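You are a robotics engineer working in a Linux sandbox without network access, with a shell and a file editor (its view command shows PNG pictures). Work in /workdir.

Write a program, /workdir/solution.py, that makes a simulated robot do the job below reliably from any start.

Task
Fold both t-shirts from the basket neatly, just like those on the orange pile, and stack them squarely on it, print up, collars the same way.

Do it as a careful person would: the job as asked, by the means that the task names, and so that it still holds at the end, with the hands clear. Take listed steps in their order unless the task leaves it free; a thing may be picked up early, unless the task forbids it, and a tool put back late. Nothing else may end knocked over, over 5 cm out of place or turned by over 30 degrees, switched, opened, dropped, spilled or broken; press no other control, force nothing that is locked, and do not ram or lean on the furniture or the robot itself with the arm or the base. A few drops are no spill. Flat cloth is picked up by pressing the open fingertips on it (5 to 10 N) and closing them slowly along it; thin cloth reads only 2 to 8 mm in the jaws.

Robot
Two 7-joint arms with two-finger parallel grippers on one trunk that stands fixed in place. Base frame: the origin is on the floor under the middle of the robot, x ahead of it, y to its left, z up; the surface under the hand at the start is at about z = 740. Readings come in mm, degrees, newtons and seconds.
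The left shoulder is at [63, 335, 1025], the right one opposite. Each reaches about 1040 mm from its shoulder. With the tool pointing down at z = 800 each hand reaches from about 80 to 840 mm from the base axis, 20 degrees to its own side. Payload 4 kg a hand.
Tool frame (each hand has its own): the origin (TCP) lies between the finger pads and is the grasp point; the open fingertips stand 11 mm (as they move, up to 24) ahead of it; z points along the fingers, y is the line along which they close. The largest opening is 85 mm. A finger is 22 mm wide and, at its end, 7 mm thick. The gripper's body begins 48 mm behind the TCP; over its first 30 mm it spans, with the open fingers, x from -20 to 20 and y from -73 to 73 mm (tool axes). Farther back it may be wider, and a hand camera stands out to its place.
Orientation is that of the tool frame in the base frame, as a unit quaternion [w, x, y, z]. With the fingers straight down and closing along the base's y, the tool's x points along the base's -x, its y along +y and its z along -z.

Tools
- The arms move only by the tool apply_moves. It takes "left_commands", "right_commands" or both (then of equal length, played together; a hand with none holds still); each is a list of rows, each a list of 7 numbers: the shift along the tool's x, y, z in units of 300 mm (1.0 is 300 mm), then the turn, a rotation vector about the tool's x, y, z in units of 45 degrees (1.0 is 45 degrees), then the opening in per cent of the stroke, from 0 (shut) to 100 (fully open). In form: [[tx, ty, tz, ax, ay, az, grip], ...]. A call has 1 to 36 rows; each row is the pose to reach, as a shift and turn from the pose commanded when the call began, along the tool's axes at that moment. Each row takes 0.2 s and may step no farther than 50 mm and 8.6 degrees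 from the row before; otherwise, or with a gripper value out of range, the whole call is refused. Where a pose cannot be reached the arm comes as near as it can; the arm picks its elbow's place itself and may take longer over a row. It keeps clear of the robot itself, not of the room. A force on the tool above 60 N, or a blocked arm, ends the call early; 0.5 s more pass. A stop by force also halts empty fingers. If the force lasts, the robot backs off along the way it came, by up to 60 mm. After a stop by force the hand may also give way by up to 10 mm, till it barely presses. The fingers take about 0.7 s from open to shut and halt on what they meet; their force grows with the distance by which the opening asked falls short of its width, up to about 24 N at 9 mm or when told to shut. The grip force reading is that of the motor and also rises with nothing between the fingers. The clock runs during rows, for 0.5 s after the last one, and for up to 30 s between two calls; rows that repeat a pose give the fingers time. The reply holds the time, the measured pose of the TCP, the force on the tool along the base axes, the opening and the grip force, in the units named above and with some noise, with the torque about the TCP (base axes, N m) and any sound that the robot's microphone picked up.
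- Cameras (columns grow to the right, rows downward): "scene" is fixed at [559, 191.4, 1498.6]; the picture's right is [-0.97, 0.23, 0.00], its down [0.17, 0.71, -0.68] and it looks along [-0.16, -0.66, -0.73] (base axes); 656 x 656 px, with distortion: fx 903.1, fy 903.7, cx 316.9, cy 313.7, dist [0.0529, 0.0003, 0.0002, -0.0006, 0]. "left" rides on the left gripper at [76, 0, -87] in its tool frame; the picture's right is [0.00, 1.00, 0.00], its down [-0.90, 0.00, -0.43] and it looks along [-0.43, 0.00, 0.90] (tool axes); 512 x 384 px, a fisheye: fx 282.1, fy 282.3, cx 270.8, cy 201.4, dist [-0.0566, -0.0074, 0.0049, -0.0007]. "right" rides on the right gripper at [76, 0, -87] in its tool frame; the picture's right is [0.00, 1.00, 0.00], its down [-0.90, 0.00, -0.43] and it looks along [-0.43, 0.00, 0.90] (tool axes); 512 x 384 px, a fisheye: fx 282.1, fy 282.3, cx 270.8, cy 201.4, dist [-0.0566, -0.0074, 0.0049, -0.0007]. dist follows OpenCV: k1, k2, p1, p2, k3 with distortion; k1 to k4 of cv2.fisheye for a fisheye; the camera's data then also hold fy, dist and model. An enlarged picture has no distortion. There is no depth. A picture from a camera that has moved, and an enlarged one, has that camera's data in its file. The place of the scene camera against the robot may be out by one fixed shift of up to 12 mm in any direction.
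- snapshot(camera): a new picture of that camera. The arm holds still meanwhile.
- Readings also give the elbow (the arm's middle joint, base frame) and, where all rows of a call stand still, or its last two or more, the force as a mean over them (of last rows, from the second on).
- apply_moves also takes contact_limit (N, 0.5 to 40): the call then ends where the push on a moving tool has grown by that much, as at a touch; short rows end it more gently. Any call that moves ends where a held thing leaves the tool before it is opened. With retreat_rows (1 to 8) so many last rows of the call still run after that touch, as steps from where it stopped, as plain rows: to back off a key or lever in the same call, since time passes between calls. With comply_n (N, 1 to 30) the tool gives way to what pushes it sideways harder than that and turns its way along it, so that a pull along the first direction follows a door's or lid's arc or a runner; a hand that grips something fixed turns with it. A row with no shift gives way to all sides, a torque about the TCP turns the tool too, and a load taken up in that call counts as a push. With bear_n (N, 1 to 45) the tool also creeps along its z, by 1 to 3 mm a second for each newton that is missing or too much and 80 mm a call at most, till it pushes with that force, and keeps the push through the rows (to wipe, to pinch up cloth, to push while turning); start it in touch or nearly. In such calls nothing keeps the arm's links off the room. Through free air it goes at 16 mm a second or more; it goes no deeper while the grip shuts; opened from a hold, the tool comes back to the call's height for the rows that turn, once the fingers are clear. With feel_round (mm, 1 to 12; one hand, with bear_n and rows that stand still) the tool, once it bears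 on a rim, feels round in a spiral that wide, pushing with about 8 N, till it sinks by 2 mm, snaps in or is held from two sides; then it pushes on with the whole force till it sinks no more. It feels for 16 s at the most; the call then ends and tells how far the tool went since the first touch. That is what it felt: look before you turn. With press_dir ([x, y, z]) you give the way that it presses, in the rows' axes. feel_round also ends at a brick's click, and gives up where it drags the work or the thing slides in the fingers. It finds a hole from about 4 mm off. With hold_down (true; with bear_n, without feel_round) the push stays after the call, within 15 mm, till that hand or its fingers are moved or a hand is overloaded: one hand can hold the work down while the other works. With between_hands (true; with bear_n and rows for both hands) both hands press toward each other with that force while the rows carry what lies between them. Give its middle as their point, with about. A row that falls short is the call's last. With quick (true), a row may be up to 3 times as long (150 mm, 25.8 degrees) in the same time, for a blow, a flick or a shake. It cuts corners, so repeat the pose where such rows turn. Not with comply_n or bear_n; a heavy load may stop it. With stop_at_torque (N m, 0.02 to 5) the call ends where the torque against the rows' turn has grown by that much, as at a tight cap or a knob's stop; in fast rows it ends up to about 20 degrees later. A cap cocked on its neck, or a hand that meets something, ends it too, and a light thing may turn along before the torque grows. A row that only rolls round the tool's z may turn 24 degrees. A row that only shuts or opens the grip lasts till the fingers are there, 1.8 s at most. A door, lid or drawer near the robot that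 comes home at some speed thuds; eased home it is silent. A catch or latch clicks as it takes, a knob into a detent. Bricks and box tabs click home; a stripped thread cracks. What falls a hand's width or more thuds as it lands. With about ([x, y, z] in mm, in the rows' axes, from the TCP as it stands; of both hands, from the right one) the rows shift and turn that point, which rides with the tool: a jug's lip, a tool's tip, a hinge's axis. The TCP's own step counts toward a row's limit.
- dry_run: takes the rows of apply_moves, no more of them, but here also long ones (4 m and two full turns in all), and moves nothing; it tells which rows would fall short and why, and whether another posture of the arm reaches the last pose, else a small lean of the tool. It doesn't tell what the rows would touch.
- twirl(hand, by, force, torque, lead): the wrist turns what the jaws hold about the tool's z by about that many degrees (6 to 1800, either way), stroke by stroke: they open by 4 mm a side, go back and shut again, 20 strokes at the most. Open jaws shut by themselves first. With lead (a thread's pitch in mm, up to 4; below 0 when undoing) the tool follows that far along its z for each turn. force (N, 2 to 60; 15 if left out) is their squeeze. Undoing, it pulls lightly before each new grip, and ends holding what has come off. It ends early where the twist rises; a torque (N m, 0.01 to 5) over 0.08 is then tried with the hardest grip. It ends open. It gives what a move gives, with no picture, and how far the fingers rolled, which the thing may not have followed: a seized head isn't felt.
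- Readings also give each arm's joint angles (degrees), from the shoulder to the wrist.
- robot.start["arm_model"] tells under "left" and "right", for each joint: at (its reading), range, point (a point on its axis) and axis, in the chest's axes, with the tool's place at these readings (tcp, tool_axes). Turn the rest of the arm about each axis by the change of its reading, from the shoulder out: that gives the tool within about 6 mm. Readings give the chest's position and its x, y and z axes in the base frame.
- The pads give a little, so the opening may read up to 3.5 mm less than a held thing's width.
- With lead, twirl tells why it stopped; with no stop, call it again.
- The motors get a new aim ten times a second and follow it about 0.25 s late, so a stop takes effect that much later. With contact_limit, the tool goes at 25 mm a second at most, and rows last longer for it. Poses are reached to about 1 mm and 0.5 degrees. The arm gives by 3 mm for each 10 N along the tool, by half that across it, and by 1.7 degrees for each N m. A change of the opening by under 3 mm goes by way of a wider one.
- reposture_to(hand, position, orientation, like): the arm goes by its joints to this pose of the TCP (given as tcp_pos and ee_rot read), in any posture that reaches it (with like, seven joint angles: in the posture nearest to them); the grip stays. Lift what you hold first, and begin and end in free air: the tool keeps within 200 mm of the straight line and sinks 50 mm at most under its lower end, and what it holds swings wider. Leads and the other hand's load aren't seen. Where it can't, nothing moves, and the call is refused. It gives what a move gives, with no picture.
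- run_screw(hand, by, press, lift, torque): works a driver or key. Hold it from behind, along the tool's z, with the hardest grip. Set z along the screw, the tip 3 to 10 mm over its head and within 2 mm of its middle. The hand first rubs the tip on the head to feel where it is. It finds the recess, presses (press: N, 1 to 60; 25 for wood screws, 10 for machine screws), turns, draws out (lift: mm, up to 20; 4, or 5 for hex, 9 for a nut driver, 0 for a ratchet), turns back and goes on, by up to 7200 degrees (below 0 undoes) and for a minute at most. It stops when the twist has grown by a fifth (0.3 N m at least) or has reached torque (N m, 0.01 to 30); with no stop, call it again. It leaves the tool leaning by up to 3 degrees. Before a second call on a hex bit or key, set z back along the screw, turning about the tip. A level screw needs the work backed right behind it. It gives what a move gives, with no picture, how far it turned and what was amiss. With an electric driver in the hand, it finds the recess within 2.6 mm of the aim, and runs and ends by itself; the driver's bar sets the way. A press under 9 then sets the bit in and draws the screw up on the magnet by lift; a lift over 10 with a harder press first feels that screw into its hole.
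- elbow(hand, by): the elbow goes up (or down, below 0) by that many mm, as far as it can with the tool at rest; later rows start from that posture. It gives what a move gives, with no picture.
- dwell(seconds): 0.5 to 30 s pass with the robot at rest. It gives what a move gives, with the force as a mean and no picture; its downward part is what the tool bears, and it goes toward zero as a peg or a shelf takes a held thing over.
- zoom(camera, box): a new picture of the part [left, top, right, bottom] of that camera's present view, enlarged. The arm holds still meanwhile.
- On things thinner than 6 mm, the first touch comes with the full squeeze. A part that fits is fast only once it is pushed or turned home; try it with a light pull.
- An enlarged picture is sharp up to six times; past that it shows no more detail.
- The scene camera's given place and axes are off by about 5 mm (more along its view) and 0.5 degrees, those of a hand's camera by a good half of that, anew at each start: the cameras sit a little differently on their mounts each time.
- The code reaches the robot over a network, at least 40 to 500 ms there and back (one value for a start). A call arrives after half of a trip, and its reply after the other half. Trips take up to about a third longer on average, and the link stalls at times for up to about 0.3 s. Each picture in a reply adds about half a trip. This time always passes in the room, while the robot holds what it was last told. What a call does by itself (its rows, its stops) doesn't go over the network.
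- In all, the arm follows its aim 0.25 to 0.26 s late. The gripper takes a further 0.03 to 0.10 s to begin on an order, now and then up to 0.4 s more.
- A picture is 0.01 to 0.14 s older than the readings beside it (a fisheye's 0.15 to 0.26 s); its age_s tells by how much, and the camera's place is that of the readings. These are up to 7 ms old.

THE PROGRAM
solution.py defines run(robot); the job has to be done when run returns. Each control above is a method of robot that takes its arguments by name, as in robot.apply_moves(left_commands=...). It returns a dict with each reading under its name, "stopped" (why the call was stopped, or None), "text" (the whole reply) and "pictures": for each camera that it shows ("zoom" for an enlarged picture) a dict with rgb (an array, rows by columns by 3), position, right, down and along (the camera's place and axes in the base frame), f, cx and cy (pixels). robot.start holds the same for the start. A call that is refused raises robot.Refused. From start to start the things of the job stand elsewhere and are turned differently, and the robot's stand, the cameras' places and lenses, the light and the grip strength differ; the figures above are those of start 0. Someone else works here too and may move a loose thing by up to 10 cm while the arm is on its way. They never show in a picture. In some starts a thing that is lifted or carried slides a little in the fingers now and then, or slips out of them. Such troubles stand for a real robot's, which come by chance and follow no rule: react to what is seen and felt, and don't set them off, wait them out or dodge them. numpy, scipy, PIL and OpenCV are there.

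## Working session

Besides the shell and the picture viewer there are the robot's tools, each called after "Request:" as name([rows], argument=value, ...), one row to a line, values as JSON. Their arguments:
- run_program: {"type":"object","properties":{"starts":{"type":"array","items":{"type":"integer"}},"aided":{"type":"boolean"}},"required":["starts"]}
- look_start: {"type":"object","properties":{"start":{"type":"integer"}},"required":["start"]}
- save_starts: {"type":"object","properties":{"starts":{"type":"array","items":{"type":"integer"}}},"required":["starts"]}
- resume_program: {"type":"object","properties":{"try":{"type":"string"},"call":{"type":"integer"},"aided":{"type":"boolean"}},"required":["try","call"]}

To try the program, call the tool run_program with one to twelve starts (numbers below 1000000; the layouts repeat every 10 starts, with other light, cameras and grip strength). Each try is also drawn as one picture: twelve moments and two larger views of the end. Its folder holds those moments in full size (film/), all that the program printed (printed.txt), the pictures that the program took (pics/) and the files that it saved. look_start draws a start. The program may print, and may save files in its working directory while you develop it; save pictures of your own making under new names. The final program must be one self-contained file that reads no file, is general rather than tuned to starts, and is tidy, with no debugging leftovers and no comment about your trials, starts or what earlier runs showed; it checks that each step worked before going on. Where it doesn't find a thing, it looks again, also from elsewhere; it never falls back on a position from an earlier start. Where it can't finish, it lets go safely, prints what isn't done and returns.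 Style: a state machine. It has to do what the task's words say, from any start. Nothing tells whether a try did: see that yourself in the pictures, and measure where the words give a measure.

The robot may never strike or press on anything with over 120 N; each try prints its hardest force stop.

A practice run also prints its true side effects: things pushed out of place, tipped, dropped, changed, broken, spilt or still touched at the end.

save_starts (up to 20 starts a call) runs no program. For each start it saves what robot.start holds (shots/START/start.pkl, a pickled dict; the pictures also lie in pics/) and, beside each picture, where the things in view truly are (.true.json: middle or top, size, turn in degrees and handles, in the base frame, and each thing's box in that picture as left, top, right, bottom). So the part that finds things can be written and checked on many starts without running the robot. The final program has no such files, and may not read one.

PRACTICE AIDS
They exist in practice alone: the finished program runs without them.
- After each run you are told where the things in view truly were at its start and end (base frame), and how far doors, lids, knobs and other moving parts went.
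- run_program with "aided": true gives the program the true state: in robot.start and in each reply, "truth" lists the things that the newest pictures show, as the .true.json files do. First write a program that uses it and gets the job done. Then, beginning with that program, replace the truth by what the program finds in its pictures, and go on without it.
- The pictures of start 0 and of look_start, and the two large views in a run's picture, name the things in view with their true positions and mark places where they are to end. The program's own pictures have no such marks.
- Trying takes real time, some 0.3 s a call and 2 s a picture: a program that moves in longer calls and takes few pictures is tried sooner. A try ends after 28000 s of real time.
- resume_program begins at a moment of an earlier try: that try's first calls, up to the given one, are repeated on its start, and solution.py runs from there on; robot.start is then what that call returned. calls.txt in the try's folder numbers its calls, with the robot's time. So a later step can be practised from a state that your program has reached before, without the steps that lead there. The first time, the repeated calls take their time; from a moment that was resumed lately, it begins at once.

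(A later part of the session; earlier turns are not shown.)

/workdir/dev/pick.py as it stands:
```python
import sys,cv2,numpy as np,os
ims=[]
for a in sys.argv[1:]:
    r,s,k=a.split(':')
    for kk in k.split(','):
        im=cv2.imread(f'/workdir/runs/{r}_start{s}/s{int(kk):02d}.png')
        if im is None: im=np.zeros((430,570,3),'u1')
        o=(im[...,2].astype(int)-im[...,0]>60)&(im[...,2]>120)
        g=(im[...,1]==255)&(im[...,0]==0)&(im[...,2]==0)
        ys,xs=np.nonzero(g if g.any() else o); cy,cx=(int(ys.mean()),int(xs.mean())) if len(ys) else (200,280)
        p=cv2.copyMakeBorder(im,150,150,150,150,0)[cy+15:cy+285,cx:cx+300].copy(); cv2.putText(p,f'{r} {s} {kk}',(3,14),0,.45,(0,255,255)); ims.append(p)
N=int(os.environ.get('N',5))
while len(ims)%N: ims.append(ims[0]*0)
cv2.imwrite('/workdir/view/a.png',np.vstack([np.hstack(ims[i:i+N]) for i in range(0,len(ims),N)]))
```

```bash
cd /workdir && sed -n 420,561p src/c_job.py
```

```text
            paths = {}
            for hand, grip in grips.items():
                inward = frame.way(-SIDE[hand] * 15, 0)
                drawn = pose(frame.world(strip.local(grip.spot) + [2 * SIDE[hand], 0]), TABLE + 30, frame.angle + 90, inward)
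                last = pose(landing(drawn, frame), TABLE + 24, drawn[3], inward + frame.way(0, 30))
                paths[hand] = [grip.shut(25) + pose(strip.way(0, 6), 0, 0), drawn, *arc(drawn, last, 110, 8)]
            return grips, paths, frame

        tows = [min((towed(drag, veer) for veer in range(-24, 25, 6)), key=itemgetter(0)) for drag in range(15, 256, 30)]
        paths, frame = self.take(self.fold_in_half, (plan(frame) for _, frame in sorted(tows, key=itemgetter(0))))
        self.stage = BUNDLE
        self.carry(paths, slice(7))
        hem = (self.glance(frame, HEM_END, TABLE + 6, 70) or frame).origin
        found = Frame(hem, heading(frame.world(middle) - hem))
        for path in paths.values():
            path[7:, :2] += np.outer((0.7, 1, 1), landing(path[1], found) - path[-1, :2])
        self.carry(ease({hand: path[6:] for hand, path in paths.items()}, room, "fixed")[0], slice(1, None))
        return self.let_go({hand: found.way(0, -1) for hand in HANDS}, 50, brush=22)

    # ------------------------------------------------------------ states that stack

    def stack(self):
        """Hangs the folded shirt from its open end and lays it on the pile, fold first."""
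        room = self.room
        self.park("right")
        if not room.see_pile([self.look_down("left", room.pile.origin + [20, 0])]):
            return self.look_again
        view = View([self.look_down("left", self.sighting.region.centre + [20, 0], 1060)], TABLE + 14)
        cloths = view.cloths(~room.hidden(view))
        found = cloths and find_folded(view, cloths[0])
        log("  bundle", found, found and box_distance(found[0].local(cloths[0].outline), FOLDED_SIZE).max())  #D
        if not found or box_distance(found[0].local(cloths[0].outline), FOLDED_SIZE).max() > 28:
            return next(self.choices)
        bundle, size, _ = found
        hang, carried = size[1] - 48, room.pile_top + size[1] + 15
        source, target = Frame(bundle.world([0, -size[1] / 2]), bundle.angle), Frame(room.pile.world([0, 10 - size[1] / 2]), room.pile.angle)

        def lay(frame, top):
            return [(frame, 15, carried, 0), (frame, 15, top + hang + 10, 0), (frame, 32, top + hang - 15, 0),
                    (frame, 0.62 * hang, top + 0.62 * hang, 10), (frame, hang - 15, top + 50, 20), (frame, hang, top + 20, 30)]

        def level_grip(hand):
            """Only level jaws take every layer: where the hand must lean to reach, they are turned toward the corner."""
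            for toe in range(0, 33, 4):
                out = source.angle + SIDE[hand] * toe
                grip = Grip(source.world([SIDE[hand] * (toe / 5 - 51), hang]), out, 56 + toe / 5,
                            lean=(20 + toe / 4) * unit(out - SIDE[hand] * 90))
                if arm_shape(hand, grip.opened())[1] < REACH:
                    break
            return grip

        def poses(steps):
            return {hand: [pose(frame.world([source.local(grip.spot)[0] - 4 * SIDE[hand], along]), z,
                                grip.shut()[3] + frame.angle - source.angle, frame.way(SIDE[hand] * 15, -back))
                           for frame, along, z, back in steps] for hand, grip in grips.items()}

        grips = {hand: level_grip(hand) for hand in HANDS}
        lift = [(source, hang - 20, TABLE + 80, 0), (source, hang - 90, TABLE + 160, 0), (source, 20, carried, 0)]
        paths, _ = self.take(self.stack, [(grips, poses(lift + lay(target, room.pile_top)), target)])
        if min(map(self.arms.opening, HANDS)) < ALL_LAYERS and self.retakes < 2:
            self.retakes += 1
            return self.let_go({hand: source.way(0, 1) for hand in HANDS}, 60)
        self.stage = LIFTED
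        self.carry(paths, slice(3))
        self.carry(paths, slice(3, 4))
        pile = Frame(room.pile.world([0, FOLDED_SIZE[1] / 2 - SHIRT_LENGTH]), room.pile.angle)
        if self.glance(pile, COLLAR_END, room.pile_top, 35) is None and self.retakes < 2:
            self.retakes += 1
            back = poses(lay(source, TABLE))
            for hand, path in back.items():
                for step_pose in path:
                    step_pose[3] = paths[hand][0, 3]
            self.carry(ease(back, room)[0], step=30)
            return self.let_go({hand: source.way(0, 1) for hand in HANDS}, 60)
        self.carry(paths, slice(4, None), step=30)
        self.stage = PLACED
        self.let_go({hand: target.way(0, 1) for hand in HANDS}, 60)
        return self.check_pile

    def check_pile(self):
        room = self.room
        self.park("right")
        self.look_down("left", room.pile.origin + [20, 0]); self.robot.zoom(camera="left", box=[150, 30, 390, 270])  #D
        if not room.see_pile_grown([self.look_down("left", room.pile.origin + [20, 0])]):
            self.retakes += 1
            return self.take_off if self.retakes < 8 else self.finish
        if self.stage == PLACED:
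            self.stacked += 1
            room.pile_top += FOLDED_HEIGHT
        self.stage = LOOSE
        return self.inspect if self.stacked < SHIRTS else self.finish

    def take_off(self):
        """Draws a badly laid shirt off the pile, reaching no deeper than it takes to get hold of it."""
        pile = self.room.pile
        self.sighting = None  #D
        grip = Grip(pile.world([0, -30]), pile.angle, 60, self.room.pile_top + max(3, 19 - 8 * self.misses), push=0)
        return self.drag(self.take_off, [self.drag_plan("left", grip, pile.origin, 540, (10, 20, 30))])

    # ------------------------------------------------------------ states that let go

    def recover(self):
        self.finish()
        return self.survey if self.room.edge is None else self.inspect

    def finish(self):
        """Lays down what the hands still hold, over the free lane, and takes them clear."""
        arms, room = self.arms, self.room
        if room.edge is None:
            return
        holding = [hand for hand in HANDS if arms.holds(hand)]
        empty = [hand for hand in HANDS if hand not in holding]
        for hand in empty:
            here = arms.aim[hand]
            with contextlib.suppress(Setback):
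                arms.follow({hand: [np.r_[here[:2], max(here[2], HOVER), here[3:6], opening] for opening in (max(here[6], 20), OPEN)]})
        if holding and min(arms.aim[hand][2] for hand in holding) > TABLE + 100:
            shift = np.array([room.edge + 280, room.lane()]) - np.mean([arms.aim[hand][:2] for hand in holding], axis=0)
            with contextlib.suppress(Setback):
                self.park(*empty)
                arms.follow(ease({hand: [pose(arms.aim[hand][:2] + shift, z, arms.aim[hand][3]) for z in (arms.aim[hand][2], TABLE + 60)]
                                  for hand in holding}, room)[0])
        if holding:
            arms.release({hand: unit(arms.aim[hand][3] + 90) for hand in holding}, 30)
        self.park("right", "left")


def run(robot):
    job = Job(robot)
    job.run()
    print(" ".join(TRACE), f"t={job.arms.reply['time_s']:.0f} real={time.time() - T0:.0f}")  #D
    if job.stacked < SHIRTS:
        print(f"Not done: {SHIRTS - job.stacked} of {SHIRTS} shirts are not folded and stacked.")
TRACE = []  #D
def dev_truth(r):  #D
    for t in r.get("truth", []):  #D
        if "shirt" in t["name"]: print(r.get("time_s"), t, file=open("truth.txt", "a"))  #D
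    return r  #D
def dev_stop(job, state):  #D
    if state != job.inspect: TRACE.append(state.__name__.replace("fold_", "").replace("_side", "") + ("SH"[job.hold.tail > 0] + "^" * int(job.hold.print_up) if state in (job.spread, job.turn_aside) else ""))  #D
    return state not in (job.inspect, job.recover, job.check_pile, job.finish) and (time.time() - T0 > LIMIT or __import__("os").path.exists("/workdir/STOP"))  #D
LIMIT = 4500  #D
```

```bash
cd /workdir && cat src/b_vision.py; ls; ls tries | tail -15
```

```text
# ---------------------------------------------------------------- seeing

CELL = 2.0                      # side of a cell of the maps of the table
MAP_CORNER = np.array([100.0, -700.0])
MAP = MAP_CORNER + CELL * np.indices((560, 700)).transpose(1, 2, 0)


def disc(radius):
    size = 2 * round(radius / CELL) + 1
    return cv2.getStructuringElement(cv2.MORPH_ELLIPSE, (size, size))


def opened(mask, radius):
    return cv2.morphologyEx(mask.astype(np.uint8), cv2.MORPH_OPEN, disc(radius)) > 0


def filled(mask, radius):
    return ndimage.binary_fill_holes(cv2.morphologyEx(mask.astype(np.uint8), cv2.MORPH_CLOSE, disc(radius)))


def box_distance(points, size):
    """Signed distance from a rectangle about the origin."""
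    over = np.abs(points) - np.asarray(size) / 2
    return length(np.maximum(over, 0)) + np.minimum(over.max(-1), 0)


def project(picture, points):
    """Pixels of points in a hand camera's picture, and which of them it shows past the fingers."""
    rays = np.asarray(points, float) - picture["position"]
    depth = np.maximum(rays @ picture["along"], 1e-3)
    x, y = rays @ picture["right"] / depth, rays @ picture["down"] / depth
    radius = np.hypot(x, y) + 1e-9
    scale = 1.0
    if picture.get("model") == "fisheye":
        angle = np.arctan(radius)
        scale = angle * np.polyval([*picture["dist"][::-1], 1], angle**2) / radius
    pixels = np.stack([picture["cx"] + picture["f"] * x * scale,
                       picture["cy"] + picture.get("fy", picture["f"]) * y * scale], -1)
    fingers = (y > 0.58) | (y > 0.11) & (np.abs(x) > 0.25) & (np.abs(x) < 0.25 + 2.2 * y)
    inside = ((pixels > 1) & (pixels < np.array(picture["rgb"].shape[1::-1]) - 2)).all(-1)
    return pixels, inside & ~fingers & (radius < 1.7)


class Region:
    """A patch of a map. Calling it gives the signed distance of points from its outline."""

    def __init__(self, mask):
        self.mask = mask.astype(bool)
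        inside = cv2.distanceTransform(self.mask.astype(np.uint8), cv2.DIST_L2, cv2.DIST_MASK_PRECISE)
        outside = cv2.distanceTransform((~self.mask).astype(np.uint8), cv2.DIST_L2, cv2.DIST_MASK_PRECISE)
        self.field = CELL * np.where(self.mask, 0.5 - inside, outside - 0.5)
        self.points = MAP_CORNER + CELL * np.argwhere(self.mask)
        self.area, self.centre = len(self.points) * CELL**2, self.points.mean(0)
        contours = cv2.findContours(self.mask.astype(np.uint8), cv2.RETR_EXTERNAL, cv2.CHAIN_APPROX_NONE)[0]
        self.outline = MAP_CORNER + CELL * max(contours, key=len)[:, 0, ::-1]

    def __call__(self, points):
        cells = (np.asarray(points, float) - MAP_CORNER) / CELL
        return ndimage.map_coordinates(self.field, cells.reshape(-1, 2).T, order=1, mode="nearest").reshape(cells.shape[:-1])

    def edge_near(self, point, way, limit=20.0):
        """Where the outline crosses the line through the point, if that is within the limit."""
        steps = np.arange(-limit, limit + 1)
        outside = self(point + steps[:, None] * way) > 0
        return point + steps[outside.argmax()] * way if outside.any() else point

    def pointing(self, tip):
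        """The heading in which the patch sticks out at a point of its outline."""
        return heading(tip - self.points[length(self.points - tip) < 55].mean(0))

    def tips(self, extra_cost):
        """Points of the outline, well apart from each other, the most pointed first."""
        points, found = self.outline[::2], []
        cover = np.array([np.sum(length(self.points[::3] - point) < 50) for point in points]) * 3 * CELL**2 / (np.pi * 50**2)
        for point in points[np.argsort(cover + extra_cost(points))]:
            if all(length(point - other) > 50 for other in found):
                found.append(point)
        return found


class View:
    """Pictures as one map of the level z, with their cloth told from the rest by colour."""

    def __init__(self, pictures, z):
        points = np.dstack([MAP, np.full(MAP.shape[:2], z)])
        colour, self.camera = np.ones(points.shape), np.full(points.shape, 1e5)
        for picture in pictures:
            pixels, seen = project(picture, points)
            smooth = cv2.GaussianBlur(np.asarray(picture["rgb"], np.float32), (0, 0), 0.6) + 1
            rgb = cv2.remap(smooth, pixels.astype(np.float32), None, cv2.INTER_LINEAR, borderMode=cv2.BORDER_REPLICATE)
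            plain = seen & (rgb[..., 0] < 1.2 * rgb[..., 1]) & (rgb.min(-1) > 40)
            nearer = seen & (length(points - picture["position"]) < length(points - self.camera))
            if plain.any():
                colour[nearer], self.camera[nearer] = rgb[nearer] / np.median(rgb[plain], axis=0), picture["position"]
        self.rgb = colour * 140  #D
        self.seen = self.camera[..., 2] < 1e5
        red, green, blue = np.moveaxis(colour, -1, 0)
        self.light = (red + green + blue) / 3
        self.warmth = (red - blue) / (red + blue)
        reddish = self.seen & ((red - green) / (red + green) > 0.15) & (self.light > 0.12)
        cloth = opened(reddish, 4)
        self.logos = []         # the middles of the gaps in the cloth that have a blue core
        for gap in patches(opened(filled(cloth, 18) & ~cloth, 8), 3500):
            warmth = self.warmth[gap.mask]
            core = gap.points[warmth < min(np.percentile(warmth, 20), np.median(warmth) - 0.08)]
            if gap.area < 11000 and len(core) > 30:
                self.logos.append(np.median(core, axis=0))
                cloth |= gap.mask
        self.filled = filled(cloth, 6)

    def cloths(self, allowed=True):
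        """The patches of orange cloth, largest first."""
        return [region for region in patches(self.filled & allowed, 6000) if np.median(self.warmth[region.mask]) > 0.3]


def patches(mask, least_area):
    _, labels, stats, _ = cv2.connectedComponentsWithStats(mask.astype(np.uint8))
    areas = stats[:, cv2.CC_STAT_AREA] * CELL**2
    return [Region(labels == label) for label in np.argsort(-areas) if label and areas[label] > least_area]


def fit_box(outline, near_angle):
    """The frame and size of the rectangle that fits an outline, headed nearest to near_angle."""
    centre, _, angle = cv2.minAreaRect(outline.astype(np.float32))
    first = Frame(np.array(centre), near_angle + wrap(angle - near_angle, 90))
    found = least_squares(lambda v: box_distance(Frame(v[:2], v[2]).local(outline), v[3:]),
                          [*first.origin, first.angle, *np.ptp(first.local(outline), axis=0) - 6], loss="cauchy", f_scale=4).x
    return Frame(found[:2], found[2]), found[3:]


def find_folded(view, region):
    """Frame, size and logo of a folded shirt that lies print up: the logo is nearer to the fold."""
    for logo in view.logos:
        if region(logo) < 0 and 26000 < region.area < 64000 and length(region.centre - logo) > 12:
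            return (*fit_box(region.outline, heading(region.centre - logo)), logo)
    return None


# ---------------------------------------------------------------- the shirt

def edge_of(corners):
    """Points round an anticlockwise polygon, as rows of their place and their outward normal."""
    rows = []
    for first, last in zip(corners, np.roll(corners, -1, axis=0)):
        count = max(1, round(length(last - first) / 8))
        rows += [[*first + (last - first) * (k + 0.5) / count, *unit(heading(last - first) - 90)] for k in range(count)]
    return np.array(rows)


# The flat shirt, across and along from the middle of its hem.
SHIRT_LENGTH, HALF_WIDTH = 430.0, 160.0
CREASE = 84.0                   # from the shirt's middle to each long fold
RIGHT_HALF = np.array([(HALF_WIDTH, 0), (HALF_WIDTH, 254), (197, 244), (240, 324), (140, 384), (55, SHIRT_LENGTH), (25, 420)])
LEFT_HALF = RIGHT_HALF[::-1] * [-1, 1]
SLEEVE_TOP, SLEEVE_NORMAL = np.array([187.0, 357.0]), np.array([0.51, 0.86])
FLAT = edge_of(np.vstack([RIGHT_HALF, LEFT_HALF]))
ONE_SIDE_FOLDED = edge_of(np.vstack([(CREASE, 0), (CREASE, 414), RIGHT_HALF[-2:], LEFT_HALF]))
HEM, SHOULDERS = FLAT[FLAT[:, 1] < 1], FLAT[FLAT[:, 1] > 345]
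BODY = FLAT[np.abs(FLAT[:, 0]) <= HALF_WIDTH]
SLEEVES = [FLAT[side * FLAT[:, 0] > HALF_WIDTH + 12] for side in (1, -1)]
BOTH_SIDES_FOLDED = edge_of(np.vstack([(CREASE, 0), (CREASE, 414), RIGHT_HALF[-2:], LEFT_HALF[:2], (-CREASE, 414), (-CREASE, 0)]))
HEM_END, COLLAR_END = BOTH_SIDES_FOLDED[BOTH_SIDES_FOLDED[:, 1] < 80], BOTH_SIDES_FOLDED[BOTH_SIDES_FOLDED[:, 1] > 370]


@dataclass
class Hold:
    """An edge of the shirt that lies in the open: its two places to pinch, each a point and the way it faces."""
    places: list
    along: float                # from the hem to the pinches
    tail: float                 # from the hem to the edge that then hangs lowest
    print_up: bool


class Sighting:
    """The shirt on the table as one look shows it; `unknown` maps where it cannot be made out."""

    def __init__(self, view, region, unknown):
        self.view, self.region = view, region
        self.unknown = Region(unknown)
        self.outline = region.outline[self.unknown(region.outline) > 5]

    def share(self, frame, edge, tolerance=8):
        """How much of an edge, laid out in the frame, runs along the outline. What is hidden counts in part."""
        points, within = frame.world(edge[:, :2]), frame.world(edge[:, :2] - 15 * edge[:, 2:])
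        found = (np.abs(self.region(points)) < tolerance) & (self.region(within) < 0)
        return np.where(self.unknown(points) < 4, 0.5, found).mean(-1)

    def refine(self, frame, edge):
        def misfit(values):
            points = Frame(values[:2], values[2]).world(edge[:, :2])
            return np.where(self.unknown(frame.world(edge[:, :2])) < 4, 0, self.region(points))

        for scale in (10, 3):
            found = least_squares(misfit, [*frame.origin, frame.angle], loss="cauchy", f_scale=scale, max_nfev=30).x
            frame = Frame(found[:2], found[2])
        return frame

    def match(self, edge):
        """The frame in which an edge runs best along the outline."""
        anchor, spots, rough = edge[np.abs(edge[:, 0]).argmin(), :2], self.outline[::3, None], []
        for angle in range(0, 360, 4):
            origins = spots - Frame(0, angle).way(*anchor)
            shares = self.share(Frame(origins, angle), edge[::2], 11)
            rough.append((shares.max(), Frame(origins[shares.argmax(), 0], angle)))
        frames = [self.refine(frame, edge) for _, frame in sorted(rough, key=lambda entry: -entry[0])[:8]]
        return max(frames, key=lambda frame: self.share(frame, edge, 6))

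    def shows_print(self, point, radius):
        """Whether ink shows near a point: pale within the outline, or blue or white at its rim."""
        view, region = self.view, self.region
        pale = (region.field < -8) & (view.warmth < 0.7 * np.median(view.warmth[region.mask]))
        blue = (region.field < 45) & (view.warmth < -0.2)
        white = (region.field < 25) & (view.light > 1.5 * np.median(view.light[region.mask]))
        return ((pale | blue | white) & ~self.unknown.mask & (length(MAP - point) < radius)).sum() * CELL**2 > 200

    def hem(self):
        """The frame of a straight edge as long as the hem, with no cloth beyond its ends, if there is one."""
        frames = []
        for angle in range(0, 360, 2):
            across, along = Frame(0, angle).local(self.region.outline).T
            rim, deeper = along < along.min() + 25, along < along.min() + 70
            if 278 < np.ptp(across[rim]) < 337 and np.ptp(across[deeper]) < max(np.ptp(across[rim]), 300) + 19:
                frames.append(Frame(Frame(0, angle).way(across[rim].min() + np.ptp(across[rim]) / 2, np.median(along[rim])), angle))
        return max((frame for frame in frames if self.share(frame, HEM, 11) > 0.86), key=lambda frame: self.share(frame, HEM, 4), default=None)

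    def hold_by_hem(self, frame):
        outline = self.region.outline
        corners = [outline[length(frame.local(outline) - [side * (HALF_WIDTH + 40), -40]).argmin()] for side in (1, -1)]
        return Hold([(corner, self.region.pointing(corner)) for corner in corners], 20, SHIRT_LENGTH,
                    self.shows_print(frame.world([0, 190]), 65))

    def hold_by_shoulders(self, frame):
        ways = {side: frame.way(*SLEEVE_NORMAL * [side, 1]) for side in (1, -1)}
        return Hold([(self.region.edge_near(frame.world([side * 172, 365]), way, 30), heading(way)) for side, way in ways.items()],
                    346, 0, self.shows_print(frame.world([0, 320]), 55))

    def ends(self):
        """The two points of the outline that are farthest apart, rather on the far left and near right."""
        hull = cv2.convexHull(self.outline.astype(np.float32))[:, 0].astype(float)
        gaps = length(hull[:, None] - hull) + 0.08 * (hull[:, None] - hull) @ unit(45)
        return hull[list(np.unravel_index(gaps.argmax(), gaps.shape))]


# ---------------------------------------------------------------- the room

BASKET_SIZE, RIM = np.array([280.0, 500.0]), TABLE + 50
FOLDED_SIZE, FOLDED_HEIGHT = np.array([180.0, 212.0]), 21.0
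LOGO_PLACE = np.array([0.0, -33.0])     # from the middle of a folded shirt


class Room:
    """Where the table's near edge, the basket and the pile were last seen."""

    def __init__(self):
        self.edge = self.basket = self.pile = self.logo = None
        self.pile_top = TABLE + 2 * FOLDED_HEIGHT

    def see_basket(self, pictures):
        """Finds the rim as a rectangle of thin bright lines: round the cloth, or near its last place."""
        view = View(pictures, RIM)
        bare = cv2.erode((view.seen & ~view.filled).astype(np.uint8), disc(8))
        width, long = np.round((BASKET_SIZE - 6) / CELL / 2).astype(int)
        if self.basket is None:
            cover = ndimage.uniform_filter(view.filled.astype(float), (2 * long, 2 * width))
            likely = cover > 0.7 * cover.max()
        else:
            likely = length(MAP - self.basket.origin) < 130
        layers, found = np.dstack([np.log(view.light), bare, likely]).astype(np.float32), []
        for angle in range(-16, 17, 2):
            turn = cv2.getRotationMatrix2D((150, 220), -angle, 1)
            light, usable, allowed = cv2.split(cv2.warpAffine(layers, turn, bare.shape[::-1]))
            score = 0
            for axis, half, run in ((1, width, long), (0, long, width)):
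                ridge = -ndimage.gaussian_filter(light, 1.6, order=(2 - 2 * axis, 2 * axis), truncate=6)
                lines = ndimage.uniform_filter1d(usable * np.clip(ridge / 0.012, 0, 1), 2 * run - 16, 1 - axis)
                lines = ndimage.gaussian_filter1d(lines, 1.2, axis)
                score = score + allowed * (np.roll(lines, half, axis) + np.roll(lines, -half, axis))
            row, column = np.unravel_index(score.argmax(), score.shape)
            cell = cv2.invertAffineTransform(turn) @ [column, row, 1]
            found.append((score.max(), Frame(MAP_CORNER + CELL * cell[::-1], angle)))
        score, frame = max(found, key=itemgetter(0))
        log("  basket", round(score, 2), frame)  #D
        if score > 1.1:
            self.basket = frame

    def see_edge(self, pictures):
        """Finds the wooden border before the mat, beside the basket."""
        view = View(pictures, TABLE)
        strip = np.abs(MAP[0, :, 1] - self.lane()) < 70
        warmth = np.median(np.where(view.seen & ~view.filled, view.warmth, 0)[:, strip], axis=1)
        x = MAP[:, 0, 0]
        nearest = min(self.basket.origin[0] - BASKET_SIZE[1] / 2, self.pile.origin[0] - FOLDED_SIZE[1] / 2)
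        border = x[(warmth - np.roll(warmth, -8) > 0.04) & (x < nearest + 60) & (x > nearest - 130)]
        self.edge = border.max() if len(border) else nearest

    def see_pile(self, pictures):
        """Tells whether the pile is in view: where it was, by its logo, or elsewhere, by its outline."""
        view = View(pictures, self.pile_top)
        if self.pile is not None and any(length(logo - self.logo) < 10 for logo in view.logos):
            return True
        found = [find_folded(view, region) for region in view.cloths(self.from_basket(MAP) > 0)]
        found = [entry for entry in found if entry and np.all(np.abs(entry[1] - FOLDED_SIZE - 10) < 30)]
        if self.pile is not None:
            found = sorted((entry for entry in found if length(entry[0].origin - self.pile.origin) < 160),
                           key=lambda entry: length(entry[0].origin - self.pile.origin))
        log("  pile", found)  #D
        if found:
            self.pile, _, self.logo = found[0]
        return bool(found)

    def see_pile_grown(self, pictures):
        """Tells whether the shirt last laid on the pile lies square on it, print over print."""
        view = View(pictures, self.pile_top + FOLDED_HEIGHT)
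        for region, logo in itertools.product(view.cloths(), view.logos):
            overhang = box_distance(self.pile.local(region.outline), FOLDED_SIZE).max()
            if region(logo) < 0: log("  top", self.pile.local(logo) - LOGO_PLACE, overhang, self.pile.local(region.outline).min(0), self.pile.local(region.outline).max(0))  #D
            if region(logo) < 0 and length(self.pile.local(logo) - LOGO_PLACE) < 30 and overhang < 32:
                self.logo = logo
                return True
        return False

    def from_basket(self, points):
        return box_distance(self.basket.local(points), BASKET_SIZE)

    def from_pile(self, points):
        return box_distance(self.pile.local(points), FOLDED_SIZE + 12)

    def clearance(self, points):
        """How far points are from the basket, the pile and the ends of the free table."""
        x, y = points[..., 0], points[..., 1]
        return np.minimum.reduce([self.from_basket(points), self.from_pile(points), x - self.edge,
                                  self.edge + 720 - x, 560 - y, y - self.wall() - 120])

    def gap(self, points):
        """How far points in space are from the basket's sides, the pile and a margin before the wall."""
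        xy, z = points[..., :2], points[..., 2]
        gaps = [xy[..., 1] - self.wall() - 20]
        for beside, above in ((np.abs(self.from_basket(xy) + 4) - 4, z - RIM), (self.from_pile(xy), z - self.pile_top)):
            gaps.append(box_distance(np.maximum(np.stack([beside, above], -1) + 500, 0), (1000, 1000)))
        return np.minimum.reduce(gaps)

    def wall(self):
        return self.basket.origin[1] - BASKET_SIZE[0] / 2 - 20

    def lane(self):
        """The y of the middle of the free lane between the basket and the pile."""
        return (self.basket.origin[1] + BASKET_SIZE[0] / 2 + self.pile.origin[1] - FOLDED_SIZE[0] / 2) / 2

    def hidden(self, view):
        """Maps where the shirt on the table cannot be told from the pile or what is in the basket."""
        foot, height = view.camera[..., :2], view.camera[..., 2:]
        result = ~view.seen
        for level, distance, margin in ((TABLE, self.from_pile, 6), (self.pile_top, self.from_pile, 10),
                                        (TABLE, self.from_basket, -8), (RIM + 30, self.from_basket, -8)):
            result |= distance(foot + (MAP - foot) * (height - level) / (height - TABLE)) < margin
        return result

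    def places(self, needs, handles, angles):
        """For each heading the best frame on the free table, with its cost; best first.

        needs: rows of across, along, wanted clearance and the shortfall that is just tolerable.
        handles: the hand and the point for each pinch that is to follow.
        """
        origins = MAP[::5, ::5].reshape(-1, 2)
        origins = origins[self.clearance(origins) > 0]
        needs, found = np.array(needs, float), []
        middle = [*needs[:, :2].mean(0), 0, 10]
        needs = np.vstack([middle + share * (needs - middle) for share in (0.3, 0.65, 1)])
        for angle in angles:
            axes = Frame(0, angle).axes()
            shortfall = np.maximum(needs[:, 2] - self.clearance(origins[:, None] + needs[:, :2] @ axes), 0)
            cost = ((shortfall / needs[:, 3])**2).sum(1)
            for hand, point in handles:
                reach = length(origins + np.array(point) @ axes - SHOULDER[hand][:2])
                cost += (np.maximum(reach - 700, 0) / 138)**6 + (np.maximum(340 - reach, 0) / 25)**2 + reach / 2000
            found.append((cost.min(), Frame(origins[cost.argmin()], angle)))
        return sorted(found, key=itemgetter(0))

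def sketch(name, si, lie=None, marks=(), text=""):  #D
    im = (si.view.rgb * np.where(si.unknown.mask, .5, 1)[..., None])[..., ::-1].clip(0, 255).astype("u1").copy()  #D
    px = lambda p: tuple(int(round(v)) for v in ((np.asarray(p) - MAP_CORNER) / CELL)[::-1])  #D
    for p in ([] if lie is None else lie.world(FLAT[:, :2])): cv2.circle(im, px(p), 0, (0, 255, 0), -1)  #D
    for p in marks: cv2.circle(im, px(p), 3, (0, 0, 255), 1)  #D
    im = im[30:460, 70:640].copy(); cv2.putText(im, text, (4, 424), 0, .5, (0, 255, 255))  #D
    if name: cv2.imwrite(name, im)  #D
    return im  #D
build.py
dev
mk.sh
pics
runs
shots
solution.py
src
src_ctx2
src_ctx3
src_ctx4
src_ctx5
start0
viewls: cannot access 'tries': No such file or directory
```

```bash
cd /workdir && ls runs | tail -14; cat dev/lg.sh; for s in 50 51 52 53 57 59; do echo "--- $s"; cat runs/023_start$s/printed.txt | tail -3; done; grep -h -A3 "fold_in_half" runs/02[0-3]_start*/log.txt | grep plan | cut -c1-260 | head -60
```

```text
021_start36
021_start38
022_start42
022_start43
022_start44
022_start45
022_start46
022_start48
023_start50
023_start51
023_start52
023_start53
023_start57
023_start59
# lg.sh rundir from to : compact log
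sed -n "/^== $2 /,/^== $3 /p" runs/$1/log.txt | sed -E 's/ err \[[^]]*\]//g; s/([0-9]{2,})\.[0-9]*/\1/g; s/ +/ /g; s/\[ /[/g' | cut -c1-${W:-300}
--- 50
survey fetch stretch spreadH^ !a hand has no cloth recover draw_out spreadS first second in_half stack check_pile fetch stretch spreadS spreadH first second in_half stack check_pile finish t=864 real=3760
--- 51
survey fetch spreadS^ spreadH first second in_half !a move fell short recover stack check_pile fetch stretch spreadS spreadH first second in_half stack check_pile finish t=830 real=3717
--- 52
survey fetch spreadS^ spreadH first second in_half stack check_pile fetch stretch spreadS spreadH first second in_half !a move fell short recover !a move fell short recover stack draw_out stretch draw_out draw_out (spreadS) turn_asideS stretch spreadS t=1098 real=4618
Not done: 1 of 2 shirts are not folded and stacked.
--- 53
survey fetch spreadS^ spreadH first second in_half !a hand has no cloth recover in_half !a hand has no cloth recover in_half (stack) draw_out spreadS (stretch) draw_out !a move fell short recover stretch spreadS spreadH first second in_half !a hand has no cloth recover in_half stack check_pile take_off stack t=1189 real=4590
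Not done: 2 of 2 shirts are not folded and stacked.
--- 57
survey fetch spreadS^ spreadH first second in_half stack check_pile fetch stretch spreadS spreadH !a hand has no cloth recover spreadH first second in_half !a hand has no cloth recover in_half !a hand has no cloth recover in_half stack check_pile finish t=1012 real=4026
--- 59
survey fetch stretch (spreadH^) turn_asideH^ spreadH stretch spreadS^ spreadH first second in_half stack stack stack check_pile fetch stretch (spreadS) turn_asideS spreadH^ stretch draw_out stretch spreadH t=1053 real=4593
Not done: 1 of 2 shirts are not folded and stacked.
  plan 0.2 0.2 Frame(([690.2, -67.8]), angle=183.52) {'left': (([377., -25.]), 184, ([454.,   1., -17.])), 'right': (([ 385., -149.]), 184, ([274.,  -1.,  17.]))}
  plan 0.4 0.4 Frame(([690.3, -87.6]), angle=174.47) {'left': (([374.,   5.]), 174, ([444.,  -1., -13.])), 'right': (([ 362., -118.]), 174, ([264.,   1.,  20.]))}
  plan 0.4 0.4 Frame(([710.7,  27.2]), angle=192.98) {'left': (([418.,  23.]), 193, ([283.,   5., -20.])), 'right': (([446., -97.]), 193, ([283.,  -6.,  26.]))}
  plan 0.2 0.2 Frame(([709.6,  11.2]), angle=190.50) {'left': (([410.,  19.]), 191, ([461.,   3., -17.])), 'right': (([ 432., -103.]), 191, ([281.,  -3.,  17.]))}
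  plan 0.5 0.5 Frame(([737. , 140.6]), angle=204.37) {'left': (([427.,  68.]), 204, ([294.,  11., -23.])), 'right': (([479., -45.]), 204, ([294.,  -9.,  20.]))}
  plan 0.4 0.4 Frame(([735.7, 113.2]), angle=200.71) {'left': (([432.,  64.]), 201, ([291.,   9., -23.])), 'right': (([475., -52.]), 201, ([291.,  -8.,  22.]))}
  plan 5.5 5.5 Frame(([695.3, -37.6]), angle=166.84) {'left': (([526.,  66.]), 167, ([437.,  -2.,  -4.])), 'right': (([498., -55.]), 167, ([257.,   7.,  28.]))}
  plan 4.6 4.6 Frame(([731.7, -46.1]), angle=166.84) {'left': (([526.,  66.]), 167, ([437.,  -2.,  -4.])), 'right': (([498., -55.]), 167, ([257.,   7.,  29.]))}
  plan 3.3 3.3 Frame(([768. , -54.6]), angle=166.84) {'left': (([526.,  66.]), 167, ([437.,  -3.,  -6.])), 'right': (([498., -55.]), 167, ([257.,   6.,  27.]))}
  plan 0.2 0.2 Frame(([691.3, -47.7]), angle=173.30) {'left': (([507.,  36.]), 173, ([443.,  -2., -16.])), 'right': (([493., -87.]), 173, ([263.,   2.,  18.]))}
  plan 0.3 0.3 Frame(([691.3,  -0.8]), angle=172.19) {'left': (([457.,  94.]), 172, ([442.,  -2., -16.])), 'right': (([440., -29.]), 172, ([262.,   2.,  17.]))}
  plan 0.8 0.8 Frame(([691.7,  13. ]), angle=171.50) {'left': (([465., 109.]), 172, ([442.,  -1.,  -4.])), 'right': (([447., -13.]), 172, ([262.,   4.,  29.]))}
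  plan 0.2 0.2 Frame(([730.1, 113.4]), angle=192.24) {'left': (([428., 111.]), 192, ([462.,   4., -17.])), 'right': (([454., -10.]), 192, ([282.,  -4.,  17.]))}
  plan 0.2 0.2 Frame(([728.8, 116.3]), angle=188.10) {'left': (([418., 135.]), 188, ([458.,   2., -17.])), 'right': (([435.,  12.]), 188, ([278.,  -2.,  17.]))}
  plan 0.9 0.9 Frame(([708.2, -18.5]), angle=185.61) {'left': (([504.,  66.]), 176, ([446.,  -1.,  -3.])), 'right': (([496., -78.]), 176, ([266.,   2.,  24.]))}
  plan 0.9 0.6 Frame(([654.1,  -3.1]), angle=203.16) {'left': (([386., -46.]), 203, ([293.,  14., -33.])), 'right': (([ 424., -162.]), 203, ([293.,  -6.,  13.]))}
  plan 0.6 0.6 Frame(([635.5,  55.5]), angle=204.97) {'left': (([426.,  36.]), 205, ([295.,  14., -31.])), 'right': (([464., -86.]), 205, ([295.,  -6.,  13.]))}
  plan 0.6 0.6 Frame(([635.1,  55.7]), angle=205.06) {'left': (([439.,  45.]), 205, ([295.,  14., -30.])), 'right': (([483., -80.]), 205, ([295.,  -6.,  12.]))}
  plan 0.5 0.5 Frame(([637.4,  71.1]), angle=200.08) {'left': (([398.,  55.]), 200, ([290.,   9., -25.])), 'right': (([447., -71.]), 200, ([290.,  -6.,  16.]))}
  plan 1.4 1.4 Frame(([693.6, -49.3]), angle=176.14) {'left': (([518.,  66.]), 167, ([437.,  -2.,  -1.])), 'right': (([477., -76.]), 167, ([257.,   6.,  23.]))}
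  plan 1.3 1.3 Frame(([664.1, -45.5]), angle=177.06) {'left': (([518.,  66.]), 167, ([437.,  -2.,  -0.])), 'right': (([477., -76.]), 167, ([257.,   6.,  24.]))}
  plan 1.3 1.3 Frame(([634.5, -42.4]), angle=177.88) {'left': (([518.,  66.]), 167, ([437.,  -2.,  -0.])), 'right': (([477., -76.]), 167, ([257.,   6.,  24.]))}
  plan 1.0 1.0 Frame(([720.7, -42.3]), angle=178.21) {'left': (([506.,  61.]), 170, ([440.,  -0.,  -0.])), 'right': (([476., -71.]), 170, ([260.,   5.,  29.]))}
  plan 1.1 1.1 Frame(([691.2, -39.3]), angle=179.24) {'left': (([506.,  61.]), 170, ([440.,  -1.,  -1.])), 'right': (([476., -71.]), 170, ([260.,   5.,  28.]))}
  plan 1.1 1.1 Frame(([661.5, -37.1]), angle=180.17) {'left': (([506.,  61.]), 170, ([440.,  -1.,  -1.])), 'right': (([476., -71.]), 170, ([260.,   5.,  28.]))}
  plan 1.9 1.9 Frame(([632.6,  46.3]), angle=202.86) {'left': (([362.,  -0.]), 203, ([293.,   8., -30.])), 'right': (([ 401., -109.]), 203, ([293.,  -7.,  16.]))}
  plan 1.9 1.9 Frame(([661.7,  55.4]), angle=200.89) {'left': (([362.,  -0.]), 203, ([293.,   8., -31.])), 'right': (([ 401., -109.]), 203, ([293.,  -7.,  16.]))}
  plan 1.9 1.9 Frame(([605. ,  34.6]), angle=202.86) {'left': (([362.,  -0.]), 203, ([293.,   8., -31.])), 'right': (([ 401., -109.]), 203, ([293.,  -7.,  16.]))}
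  plan 0.6 0.6 Frame(([647.3,  54.3]), angle=199.06) {'left': (([379.,  30.]), 199, ([289.,   9., -27.])), 'right': (([412., -94.]), 199, ([289.,  -6.,  17.]))}
  plan 0.6 0.6 Frame(([662.3, -31. ]), angle=197.42) {'left': (([289., -89.]), 197, ([287.,  10., -31.])), 'right': (([ 317., -207.]), 197, ([287.,  -9.,  15.]))}
  plan 0.4 0.4 Frame(([645. , -22.4]), angle=195.16) {'left': (([260., -59.]), 195, ([285.,   5., -18.])), 'right': (([ 295., -188.]), 195, ([285., -14.,  21.]))}
  plan 0.2 0.2 Frame(([704.4,  28.6]), angle=188.31) {'left': (([325.,  47.]), 188, ([458.,   2., -14.])), 'right': (([330., -92.]), 188, ([278.,  -2.,  14.]))}
  plan 0.5 0.5 Frame(([675.8,  21.6]), angle=191.35) {'left': (([294.,  10.]), 191, ([281.,   3., -18.])), 'right': (([ 310., -112.]), 191, ([281., -10.,  26.]))}
  plan 0.4 0.4 Frame(([666.8,  12.5]), angle=196.76) {'left': (([399.,  -1.]), 197, ([287.,   7., -22.])), 'right': (([ 431., -127.]), 197, ([287.,  -6.,  21.]))}
  plan 1.3 0.7 Frame(([653.3,   3.5]), angle=205.59) {'left': (([394., -51.]), 206, ([296.,  16., -34.])), 'right': (([ 434., -161.]), 206, ([296.,  -6.,  13.]))}
  plan 1.3 0.6 Frame(([626.2,  -9.4]), angle=205.59) {'left': (([394., -51.]), 206, ([296.,  16., -34.])), 'right': (([ 434., -161.]), 206, ([296.,  -6.,  13.]))}
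  plan 1.3 0.7 Frame(([599.2, -22.4]), angle=205.59) {'left': (([394., -51.]), 206, ([296.,  16., -34.])), 'right': (([ 434., -161.]), 206, ([296.,  -6.,  13.]))}
  plan 0.2 0.2 Frame(([733.4, -50.2]), angle=183.67) {'left': (([359., -11.]), 184, ([454.,   1., -16.])), 'right': (([ 349., -139.]), 184, ([274.,  -1.,  16.]))}
  plan 0.6 0.6 Frame(([714.7, -67.4]), angle=180.08) {'left': (([337.,  -3.]), 180, ([450.,   0., -13.])), 'right': (([ 328., -129.]), 180, ([270.,  -5.,  19.]))}
  plan 0.6 0.6 Frame(([680.9,   5.2]), angle=201.30) {'left': (([406., -35.]), 201, ([291.,  12., -32.])), 'right': (([ 443., -146.]), 201, ([291.,  -7.,  17.]))}
  plan 0.4 0.4 Frame(([669. ,  24.3]), angle=198.19) {'left': (([403.,   5.]), 198, ([288.,   7., -20.])), 'right': (([ 438., -111.]), 198, ([288.,  -8.,  25.]))}
  plan 1.3 1.1 Frame(([646.2,  79.4]), angle=200.54) {'left': (([407.,  53.]), 201, ([291.,  10., -34.])), 'right': (([441., -55.]), 201, ([291.,  -6.,  16.]))}
  plan 1.3 1.1 Frame(([675.6,  87.5]), angle=198.14) {'left': (([407.,  53.]), 201, ([291.,  10., -34.])), 'right': (([441., -55.]), 201, ([291.,  -6.,  16.]))}
  plan 1.3 1.1 Frame(([618.1,  68.8]), angle=200.54) {'left': (([407.,  53.]), 201, ([291.,  10., -34.])), 'right': (([441., -55.]), 201, ([291.,  -6.,  16.]))}
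  plan 0.9 0.9 Frame(([661.9,  97. ]), angle=201.60) {'left': (([404.,  57.]), 202, ([292.,  10., -30.])), 'right': (([451., -56.]), 202, ([292.,  -7.,  16.]))}
  plan 0.7 0.7 Frame(([722.9, -58.5]), angle=176.17) {'left': (([508.,  50.]), 165, ([435.,  -3.,  -8.])), 'right': (([473., -67.]), 165, ([255.,   7.,  25.]))}
  plan 0.5 0.5 Frame(([719. , -60.6]), angle=176.20) {'left': (([513.,  43.]), 165, ([435.,  -4., -12.])), 'right': (([489., -69.]), 165, ([255.,   6.,  24.]))}
  plan 0.3 0.3 Frame(([686.2, -59.5]), angle=174.63) {'left': (([529.,  33.]), 165, ([435.,  -4., -15.])), 'right': (([509., -74.]), 165, ([255.,   6.,  23.]))}
  plan 2.0 2.0 Frame(([692.7, -37.4]), angle=178.68) {'left': (([506.,  65.]), 166, ([436.,  -3.,  -3.])), 'right': (([472., -53.]), 166, ([256.,   7.,  29.]))}
  plan 1.8 1.8 Frame(([663.3, -34.2]), angle=179.91) {'left': (([506.,  65.]), 166, ([436.,  -3.,  -2.])), 'right': (([472., -53.]), 166, ([256.,   7.,  30.]))}
  plan 1.9 1.9 Frame(([633.7, -31.9]), angle=181.01) {'left': (([506.,  65.]), 166, ([436.,  -3.,  -2.])), 'right': (([472., -53.]), 166, ([256.,   7.,  29.]))}
  plan 1.6 1.6 Frame(([691.6, -40.6]), angle=178.55) {'left': (([523.,  60.]), 166, ([436.,  -3.,  -2.])), 'right': (([493., -56.]), 166, ([256.,   8.,  31.]))}
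  plan 1.5 1.5 Frame(([720.8, -44.4]), angle=177.18) {'left': (([523.,  60.]), 166, ([436.,  -2.,  -2.])), 'right': (([493., -56.]), 166, ([256.,   8.,  32.]))}
  plan 1.6 1.6 Frame(([662.2, -37.7]), angle=179.79) {'left': (([523.,  60.]), 166, ([436.,  -3.,  -2.])), 'right': (([493., -56.]), 166, ([256.,   8.,  31.]))}
  plan 0.3 0.3 Frame(([737.7,  17.4]), angle=178.46) {'left': (([451., 117.]), 171, ([441.,  -3., -13.])), 'right': (([420.,  -5.]), 171, ([261.,   3.,  20.]))}
  plan 1.0 1.0 Frame(([682.6,  21.9]), angle=179.26) {'left': (([456., 122.]), 168, ([438.,  -2.,  -4.])), 'right': (([429.,  -2.]), 168, ([258.,   6.,  27.]))}
  plan 0.7 0.7 Frame(([679.2,  21.4]), angle=179.12) {'left': (([463., 116.]), 168, ([438.,  -1.,  -5.])), 'right': (([434.,   2.]), 168, ([258.,   7.,  30.]))}
  plan 1.1 1.1 Frame(([676.3,  19.7]), angle=178.68) {'left': (([465., 109.]), 168, ([438.,  -1.,  -5.])), 'right': (([440.,   3.]), 168, ([258.,   7.,  33.]))}
  plan 1.1 1.1 Frame(([647. ,  22.9]), angle=180.06) {'left': (([465., 109.]), 168, ([438.,  -1.,  -5.])), 'right': (([440.,   3.]), 168, ([258.,   7.,  33.]))}
  plan 1.1 1.1 Frame(([617.5,  25.2]), angle=181.29) {'left': (([465., 109.]), 168, ([438.,  -1.,  -5.])), 'right': (([440.,   3.]), 168, ([258.,   7.,  33.]))}
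```

```bash
cd /workdir && N=6 python3 dev/pick.py 023:53:11,14,38 023:57:31,34 2>&1 | tail -3; cat dev/op.py; python3 dev/op.py 'half' runs/02[0-3]_start* | cut -c1-200
```

```text
#!/usr/bin/env python3
"""op.py step rundirs..: jaw openings and pushes through each such step"""
import sys,re
for d in sys.argv[2:]:
    for blk in open(d+'/log.txt').read().split('== ')[1:]:
        h=blk.split('\n')[0].split()
        if not re.search(sys.argv[1],h[1]): continue
        L=[l for l in blk.split('\n') if ' rows ' in l]
        k=[i for i,l in enumerate(L) if ': 9 rows' in l]
        if not k: continue
        k=k[0]
        F=[f.split()[-1] for f in re.findall(r'F \[([^\]]*)\]',L[k-1])]
        P=[[round(float(x)) for x in f.split()[2:]] for f in re.findall(r'\| [lr] \[([^\]]*)\]',L[k-1])]
        print(d[5:],h[0],h[1],'push',*F,P,'open',' '.join('/'.join(re.findall(r' o ([-\d.]+)',l)) for l in L[k:-1]))
020_start20 14 fold_in_half push 5.8 7.4 [[744, 454, 2, -17], [744, 274, -1, 17]] open 4.8/3.9 4.8/3.9 4.8/3.9
020_start20 29 fold_in_half push 4.6 7. [[743, 444, -1, -13], [745, 264, 1, 21]] open 3.2/2.3 3.2/2.3 3.2/2.3
020_start21 14 fold_in_half push 7.1 6.3 [[745, 283, 5, -20], [744, 283, -6, 26]] open 2.4/3.1 2.4/3.1 2.4/3.1
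020_start21 33 fold_in_half push 6.3 7.2 [[743, 460, 4, -16], [743, 281, -3, 17]] open 2.4/3.9 2.4/3.9 2.4/3.9
020_start22 14 fold_in_half push 9.3 5.4 [[745, 294, 11, -23], [745, 294, -9, 20]] open 3.4/2.3 3.4/2.3 3.4/2.3
020_start22 37 fold_in_half push 6.5 5. [[745, 291, 9, -22], [744, 291, -8, 22]] open 3.2/2.6 3.2/2.6 3.2/2.6
020_start23 14 fold_in_half push 5.9 8.1 [[742, 437, -2, -4], [746, 257, 7, 28]] open 3.2/3.2 3.2/3.2 3.2/3.2
020_start23 41 fold_in_half push 4.4 5.8 [[744, 443, -2, -16], [744, 263, 3, 18]] open 1.7/3.6 1.7/3.6 1.7/3.6
020_start27 12 fold_in_half push 5.1 5.6 [[744, 442, -2, -16], [744, 262, 3, 17]] open 7.0/5.8 4.4/5.8 4.4/5.8
020_start27 35 fold_in_half push 5.7 4.3 [[741, 441, 0, -4], [747, 262, 4, 29]] open 7.1/4.2 6.8/4.2 6.8/4.2 6.8/4.2
020_start29 14 fold_in_half push 6.7 4.6 [[744, 462, 4, -16], [743, 282, -3, 17]] open 2.2/5.4 2.2/5.4 2.2/5.4
020_start29 31 fold_in_half push 5.8 5.1 [[743, 458, 3, -17], [744, 278, -2, 17]] open 3.9/3.3 3.9/3.2 3.9/3.5
021_start33 18 fold_in_half push 5.3 6.5 [[742, 446, -1, -3], [746, 267, 2, 24]] open 2.7/2.1 2.7/2.1 2.7/2.1
021_start38 12 fold_in_half push 7. 8.1 [[748, 293, 14, -33], [744, 293, -5, 13]] open 2.9/2.7 2.3/2.7 2.3/2.9
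022_start42 12 fold_in_half push 8. 4.5 [[748, 295, 14, -31], [743, 295, -5, 12]] open 
022_start42 15 fold_in_half push 5.2 6.2 [[747, 295, 14, -30], [742, 295, -5, 12]] open 4.1/3.2 4.1/3.2
022_start42 31 fold_in_half push 10.2 6. [[746, 290, 10, -25], [744, 290, -6, 16]] open 2.1/4.3 2.1/2.6 2.1/2.6 2.1/2.6
022_start43 12 fold_in_half push 6. 8.6 [[743, 437, -1, 0], [746, 257, 6, 24]] open 3.4/4.5 3.4/4.5 3.4/4.5
022_start43 29 fold_in_half push 5.4 6.4 [[742, 440, 0, 0], [746, 260, 6, 29]] open 1.9/4.1 1.9/4.1 1.9/4.1
022_start44 22 fold_in_half push 8. 5.5 [[749, 293, 8, -31], [744, 293, -6, 16]] open 2.4/1.8 2.2/1.8 2.2/1.8
022_start44 41 fold_in_half push 7.1 6.4 [[746, 289, 9, -27], [743, 289, -6, 17]] open 3.4/5.3 3.4/3.4 3.4/3.4
022_start45 18 fold_in_half push 11.3 8.3 [[747, 287, 10, -31], [745, 288, -9, 15]] open 2.6/2.0 2.6/2.0 2.6/2.0
022_start45 35 fold_in_half push 5.1 8.3 [[745, 285, 6, -18], [747, 286, -13, 21]] open 2.4/2.1 2.4/2.1 2.4/2.1
022_start46 25 fold_in_half push 9.1 7.1 [[743, 458, 3, -14], [744, 278, -2, 14]] open 5.8/2.1 5.8/2.1 5.8/2.1
022_start46 42 fold_in_half push 8.2 5.4 [[744, 281, 4, -18], [747, 282, -10, 26]] open 2.2/1.6 2.2/1.6 2.2/1.6
022_start48 20 fold_in_half push 4.1 6.4 [[744, 287, 7, -22], [745, 287, -6, 21]] open 2.6/2.1 2.6/1.6 2.6/1.2
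022_start48 41 fold_in_half push 5.2 7.9 [[747, 296, 16, -34], [744, 296, -6, 13]] open 1.9/1.4 1.9/1.4 1.9/1.4 1.9/1.4
023_start50 17 fold_in_half push 6.4 7.2 [[744, 454, 1, -16], [745, 274, 0, 16]] open 2.7/3.1 2.7/3.1 2.7/3.1
023_start50 34 fold_in_half push 6. 8.1 [[743, 450, 0, -13], [746, 270, -5, 19]] open 3.4/2.5 3.3/2.5 3.3/2.5
023_start51 12 fold_in_half push 7.1 7.4 [[748, 291, 12, -32], [745, 291, -6, 17]] open 2.3/2.0 2.3/2.0
023_start51 30 fold_in_half push 7.2 6.6 [[746, 288, 7, -20], [746, 288, -8, 25]] open 2.0/2.8 2.0/2.8 2.0/2.8
023_start52 12 fold_in_half push 8.5 6.3 [[745, 470, 8, -20], [744, 291, -5, 15]] open 1.9/3.6 1.9/3.2 1.9/3.6
023_start52 29 fold_in_half push 6.7 7.4 [[747, 292, 10, -30], [745, 292, -6, 16]] open 2.6/2.6 2.0/2.6
023_start53 12 fold_in_half push 5.8 8.1 [[744, 435, -2, -8], [746, 255, 7, 25]] open 
023_start53 15 fold_in_half push 5.4 8. [[742, 435, -3, -12], [744, 255, 7, 24]] open 
023_start53 18 fold_in_half push 6.4 6. [[742, 435, -3, -15], [744, 255, 7, 23]] open 4.1/3.6 4.1/3.6 4.1/3.6
023_start53 39 fold_in_half push 6.8 7.7 [[744, 436, -2, -1], [747, 256, 8, 31]] open 
023_start53 42 fold_in_half push 6.7 7.3 [[742, 436, -2, -2], [747, 256, 9, 32]] open 4.2/3.6 4.2/3.6 4.2/3.6
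023_start57 12 fold_in_half push 6. 6.5 [[744, 441, -2, -13], [745, 261, 4, 20]] open 2.7/1.4 2.7/1.4 2.7/1.4
023_start57 32 fold_in_half push 7. 6.9 [[743, 438, -1, -4], [747, 258, 6, 27]] open 
023_start57 35 fold_in_half push 5.8 7.5 [[742, 438, -1, -5], [746, 258, 7, 30]] open 
023_start57 38 fold_in_half push 6.6 7. [[740, 437, 0, -4], [745, 258, 8, 33]] open 3.2/1.4 3.2/1.4 3.2/1.4
023_start59 21 fold_in_half push 7.9 6.5 [[746, 464, 6, -24], [744, 464, -4, 18]] open 1.9/3.1 1.9/3.1 1.9/3.1
```

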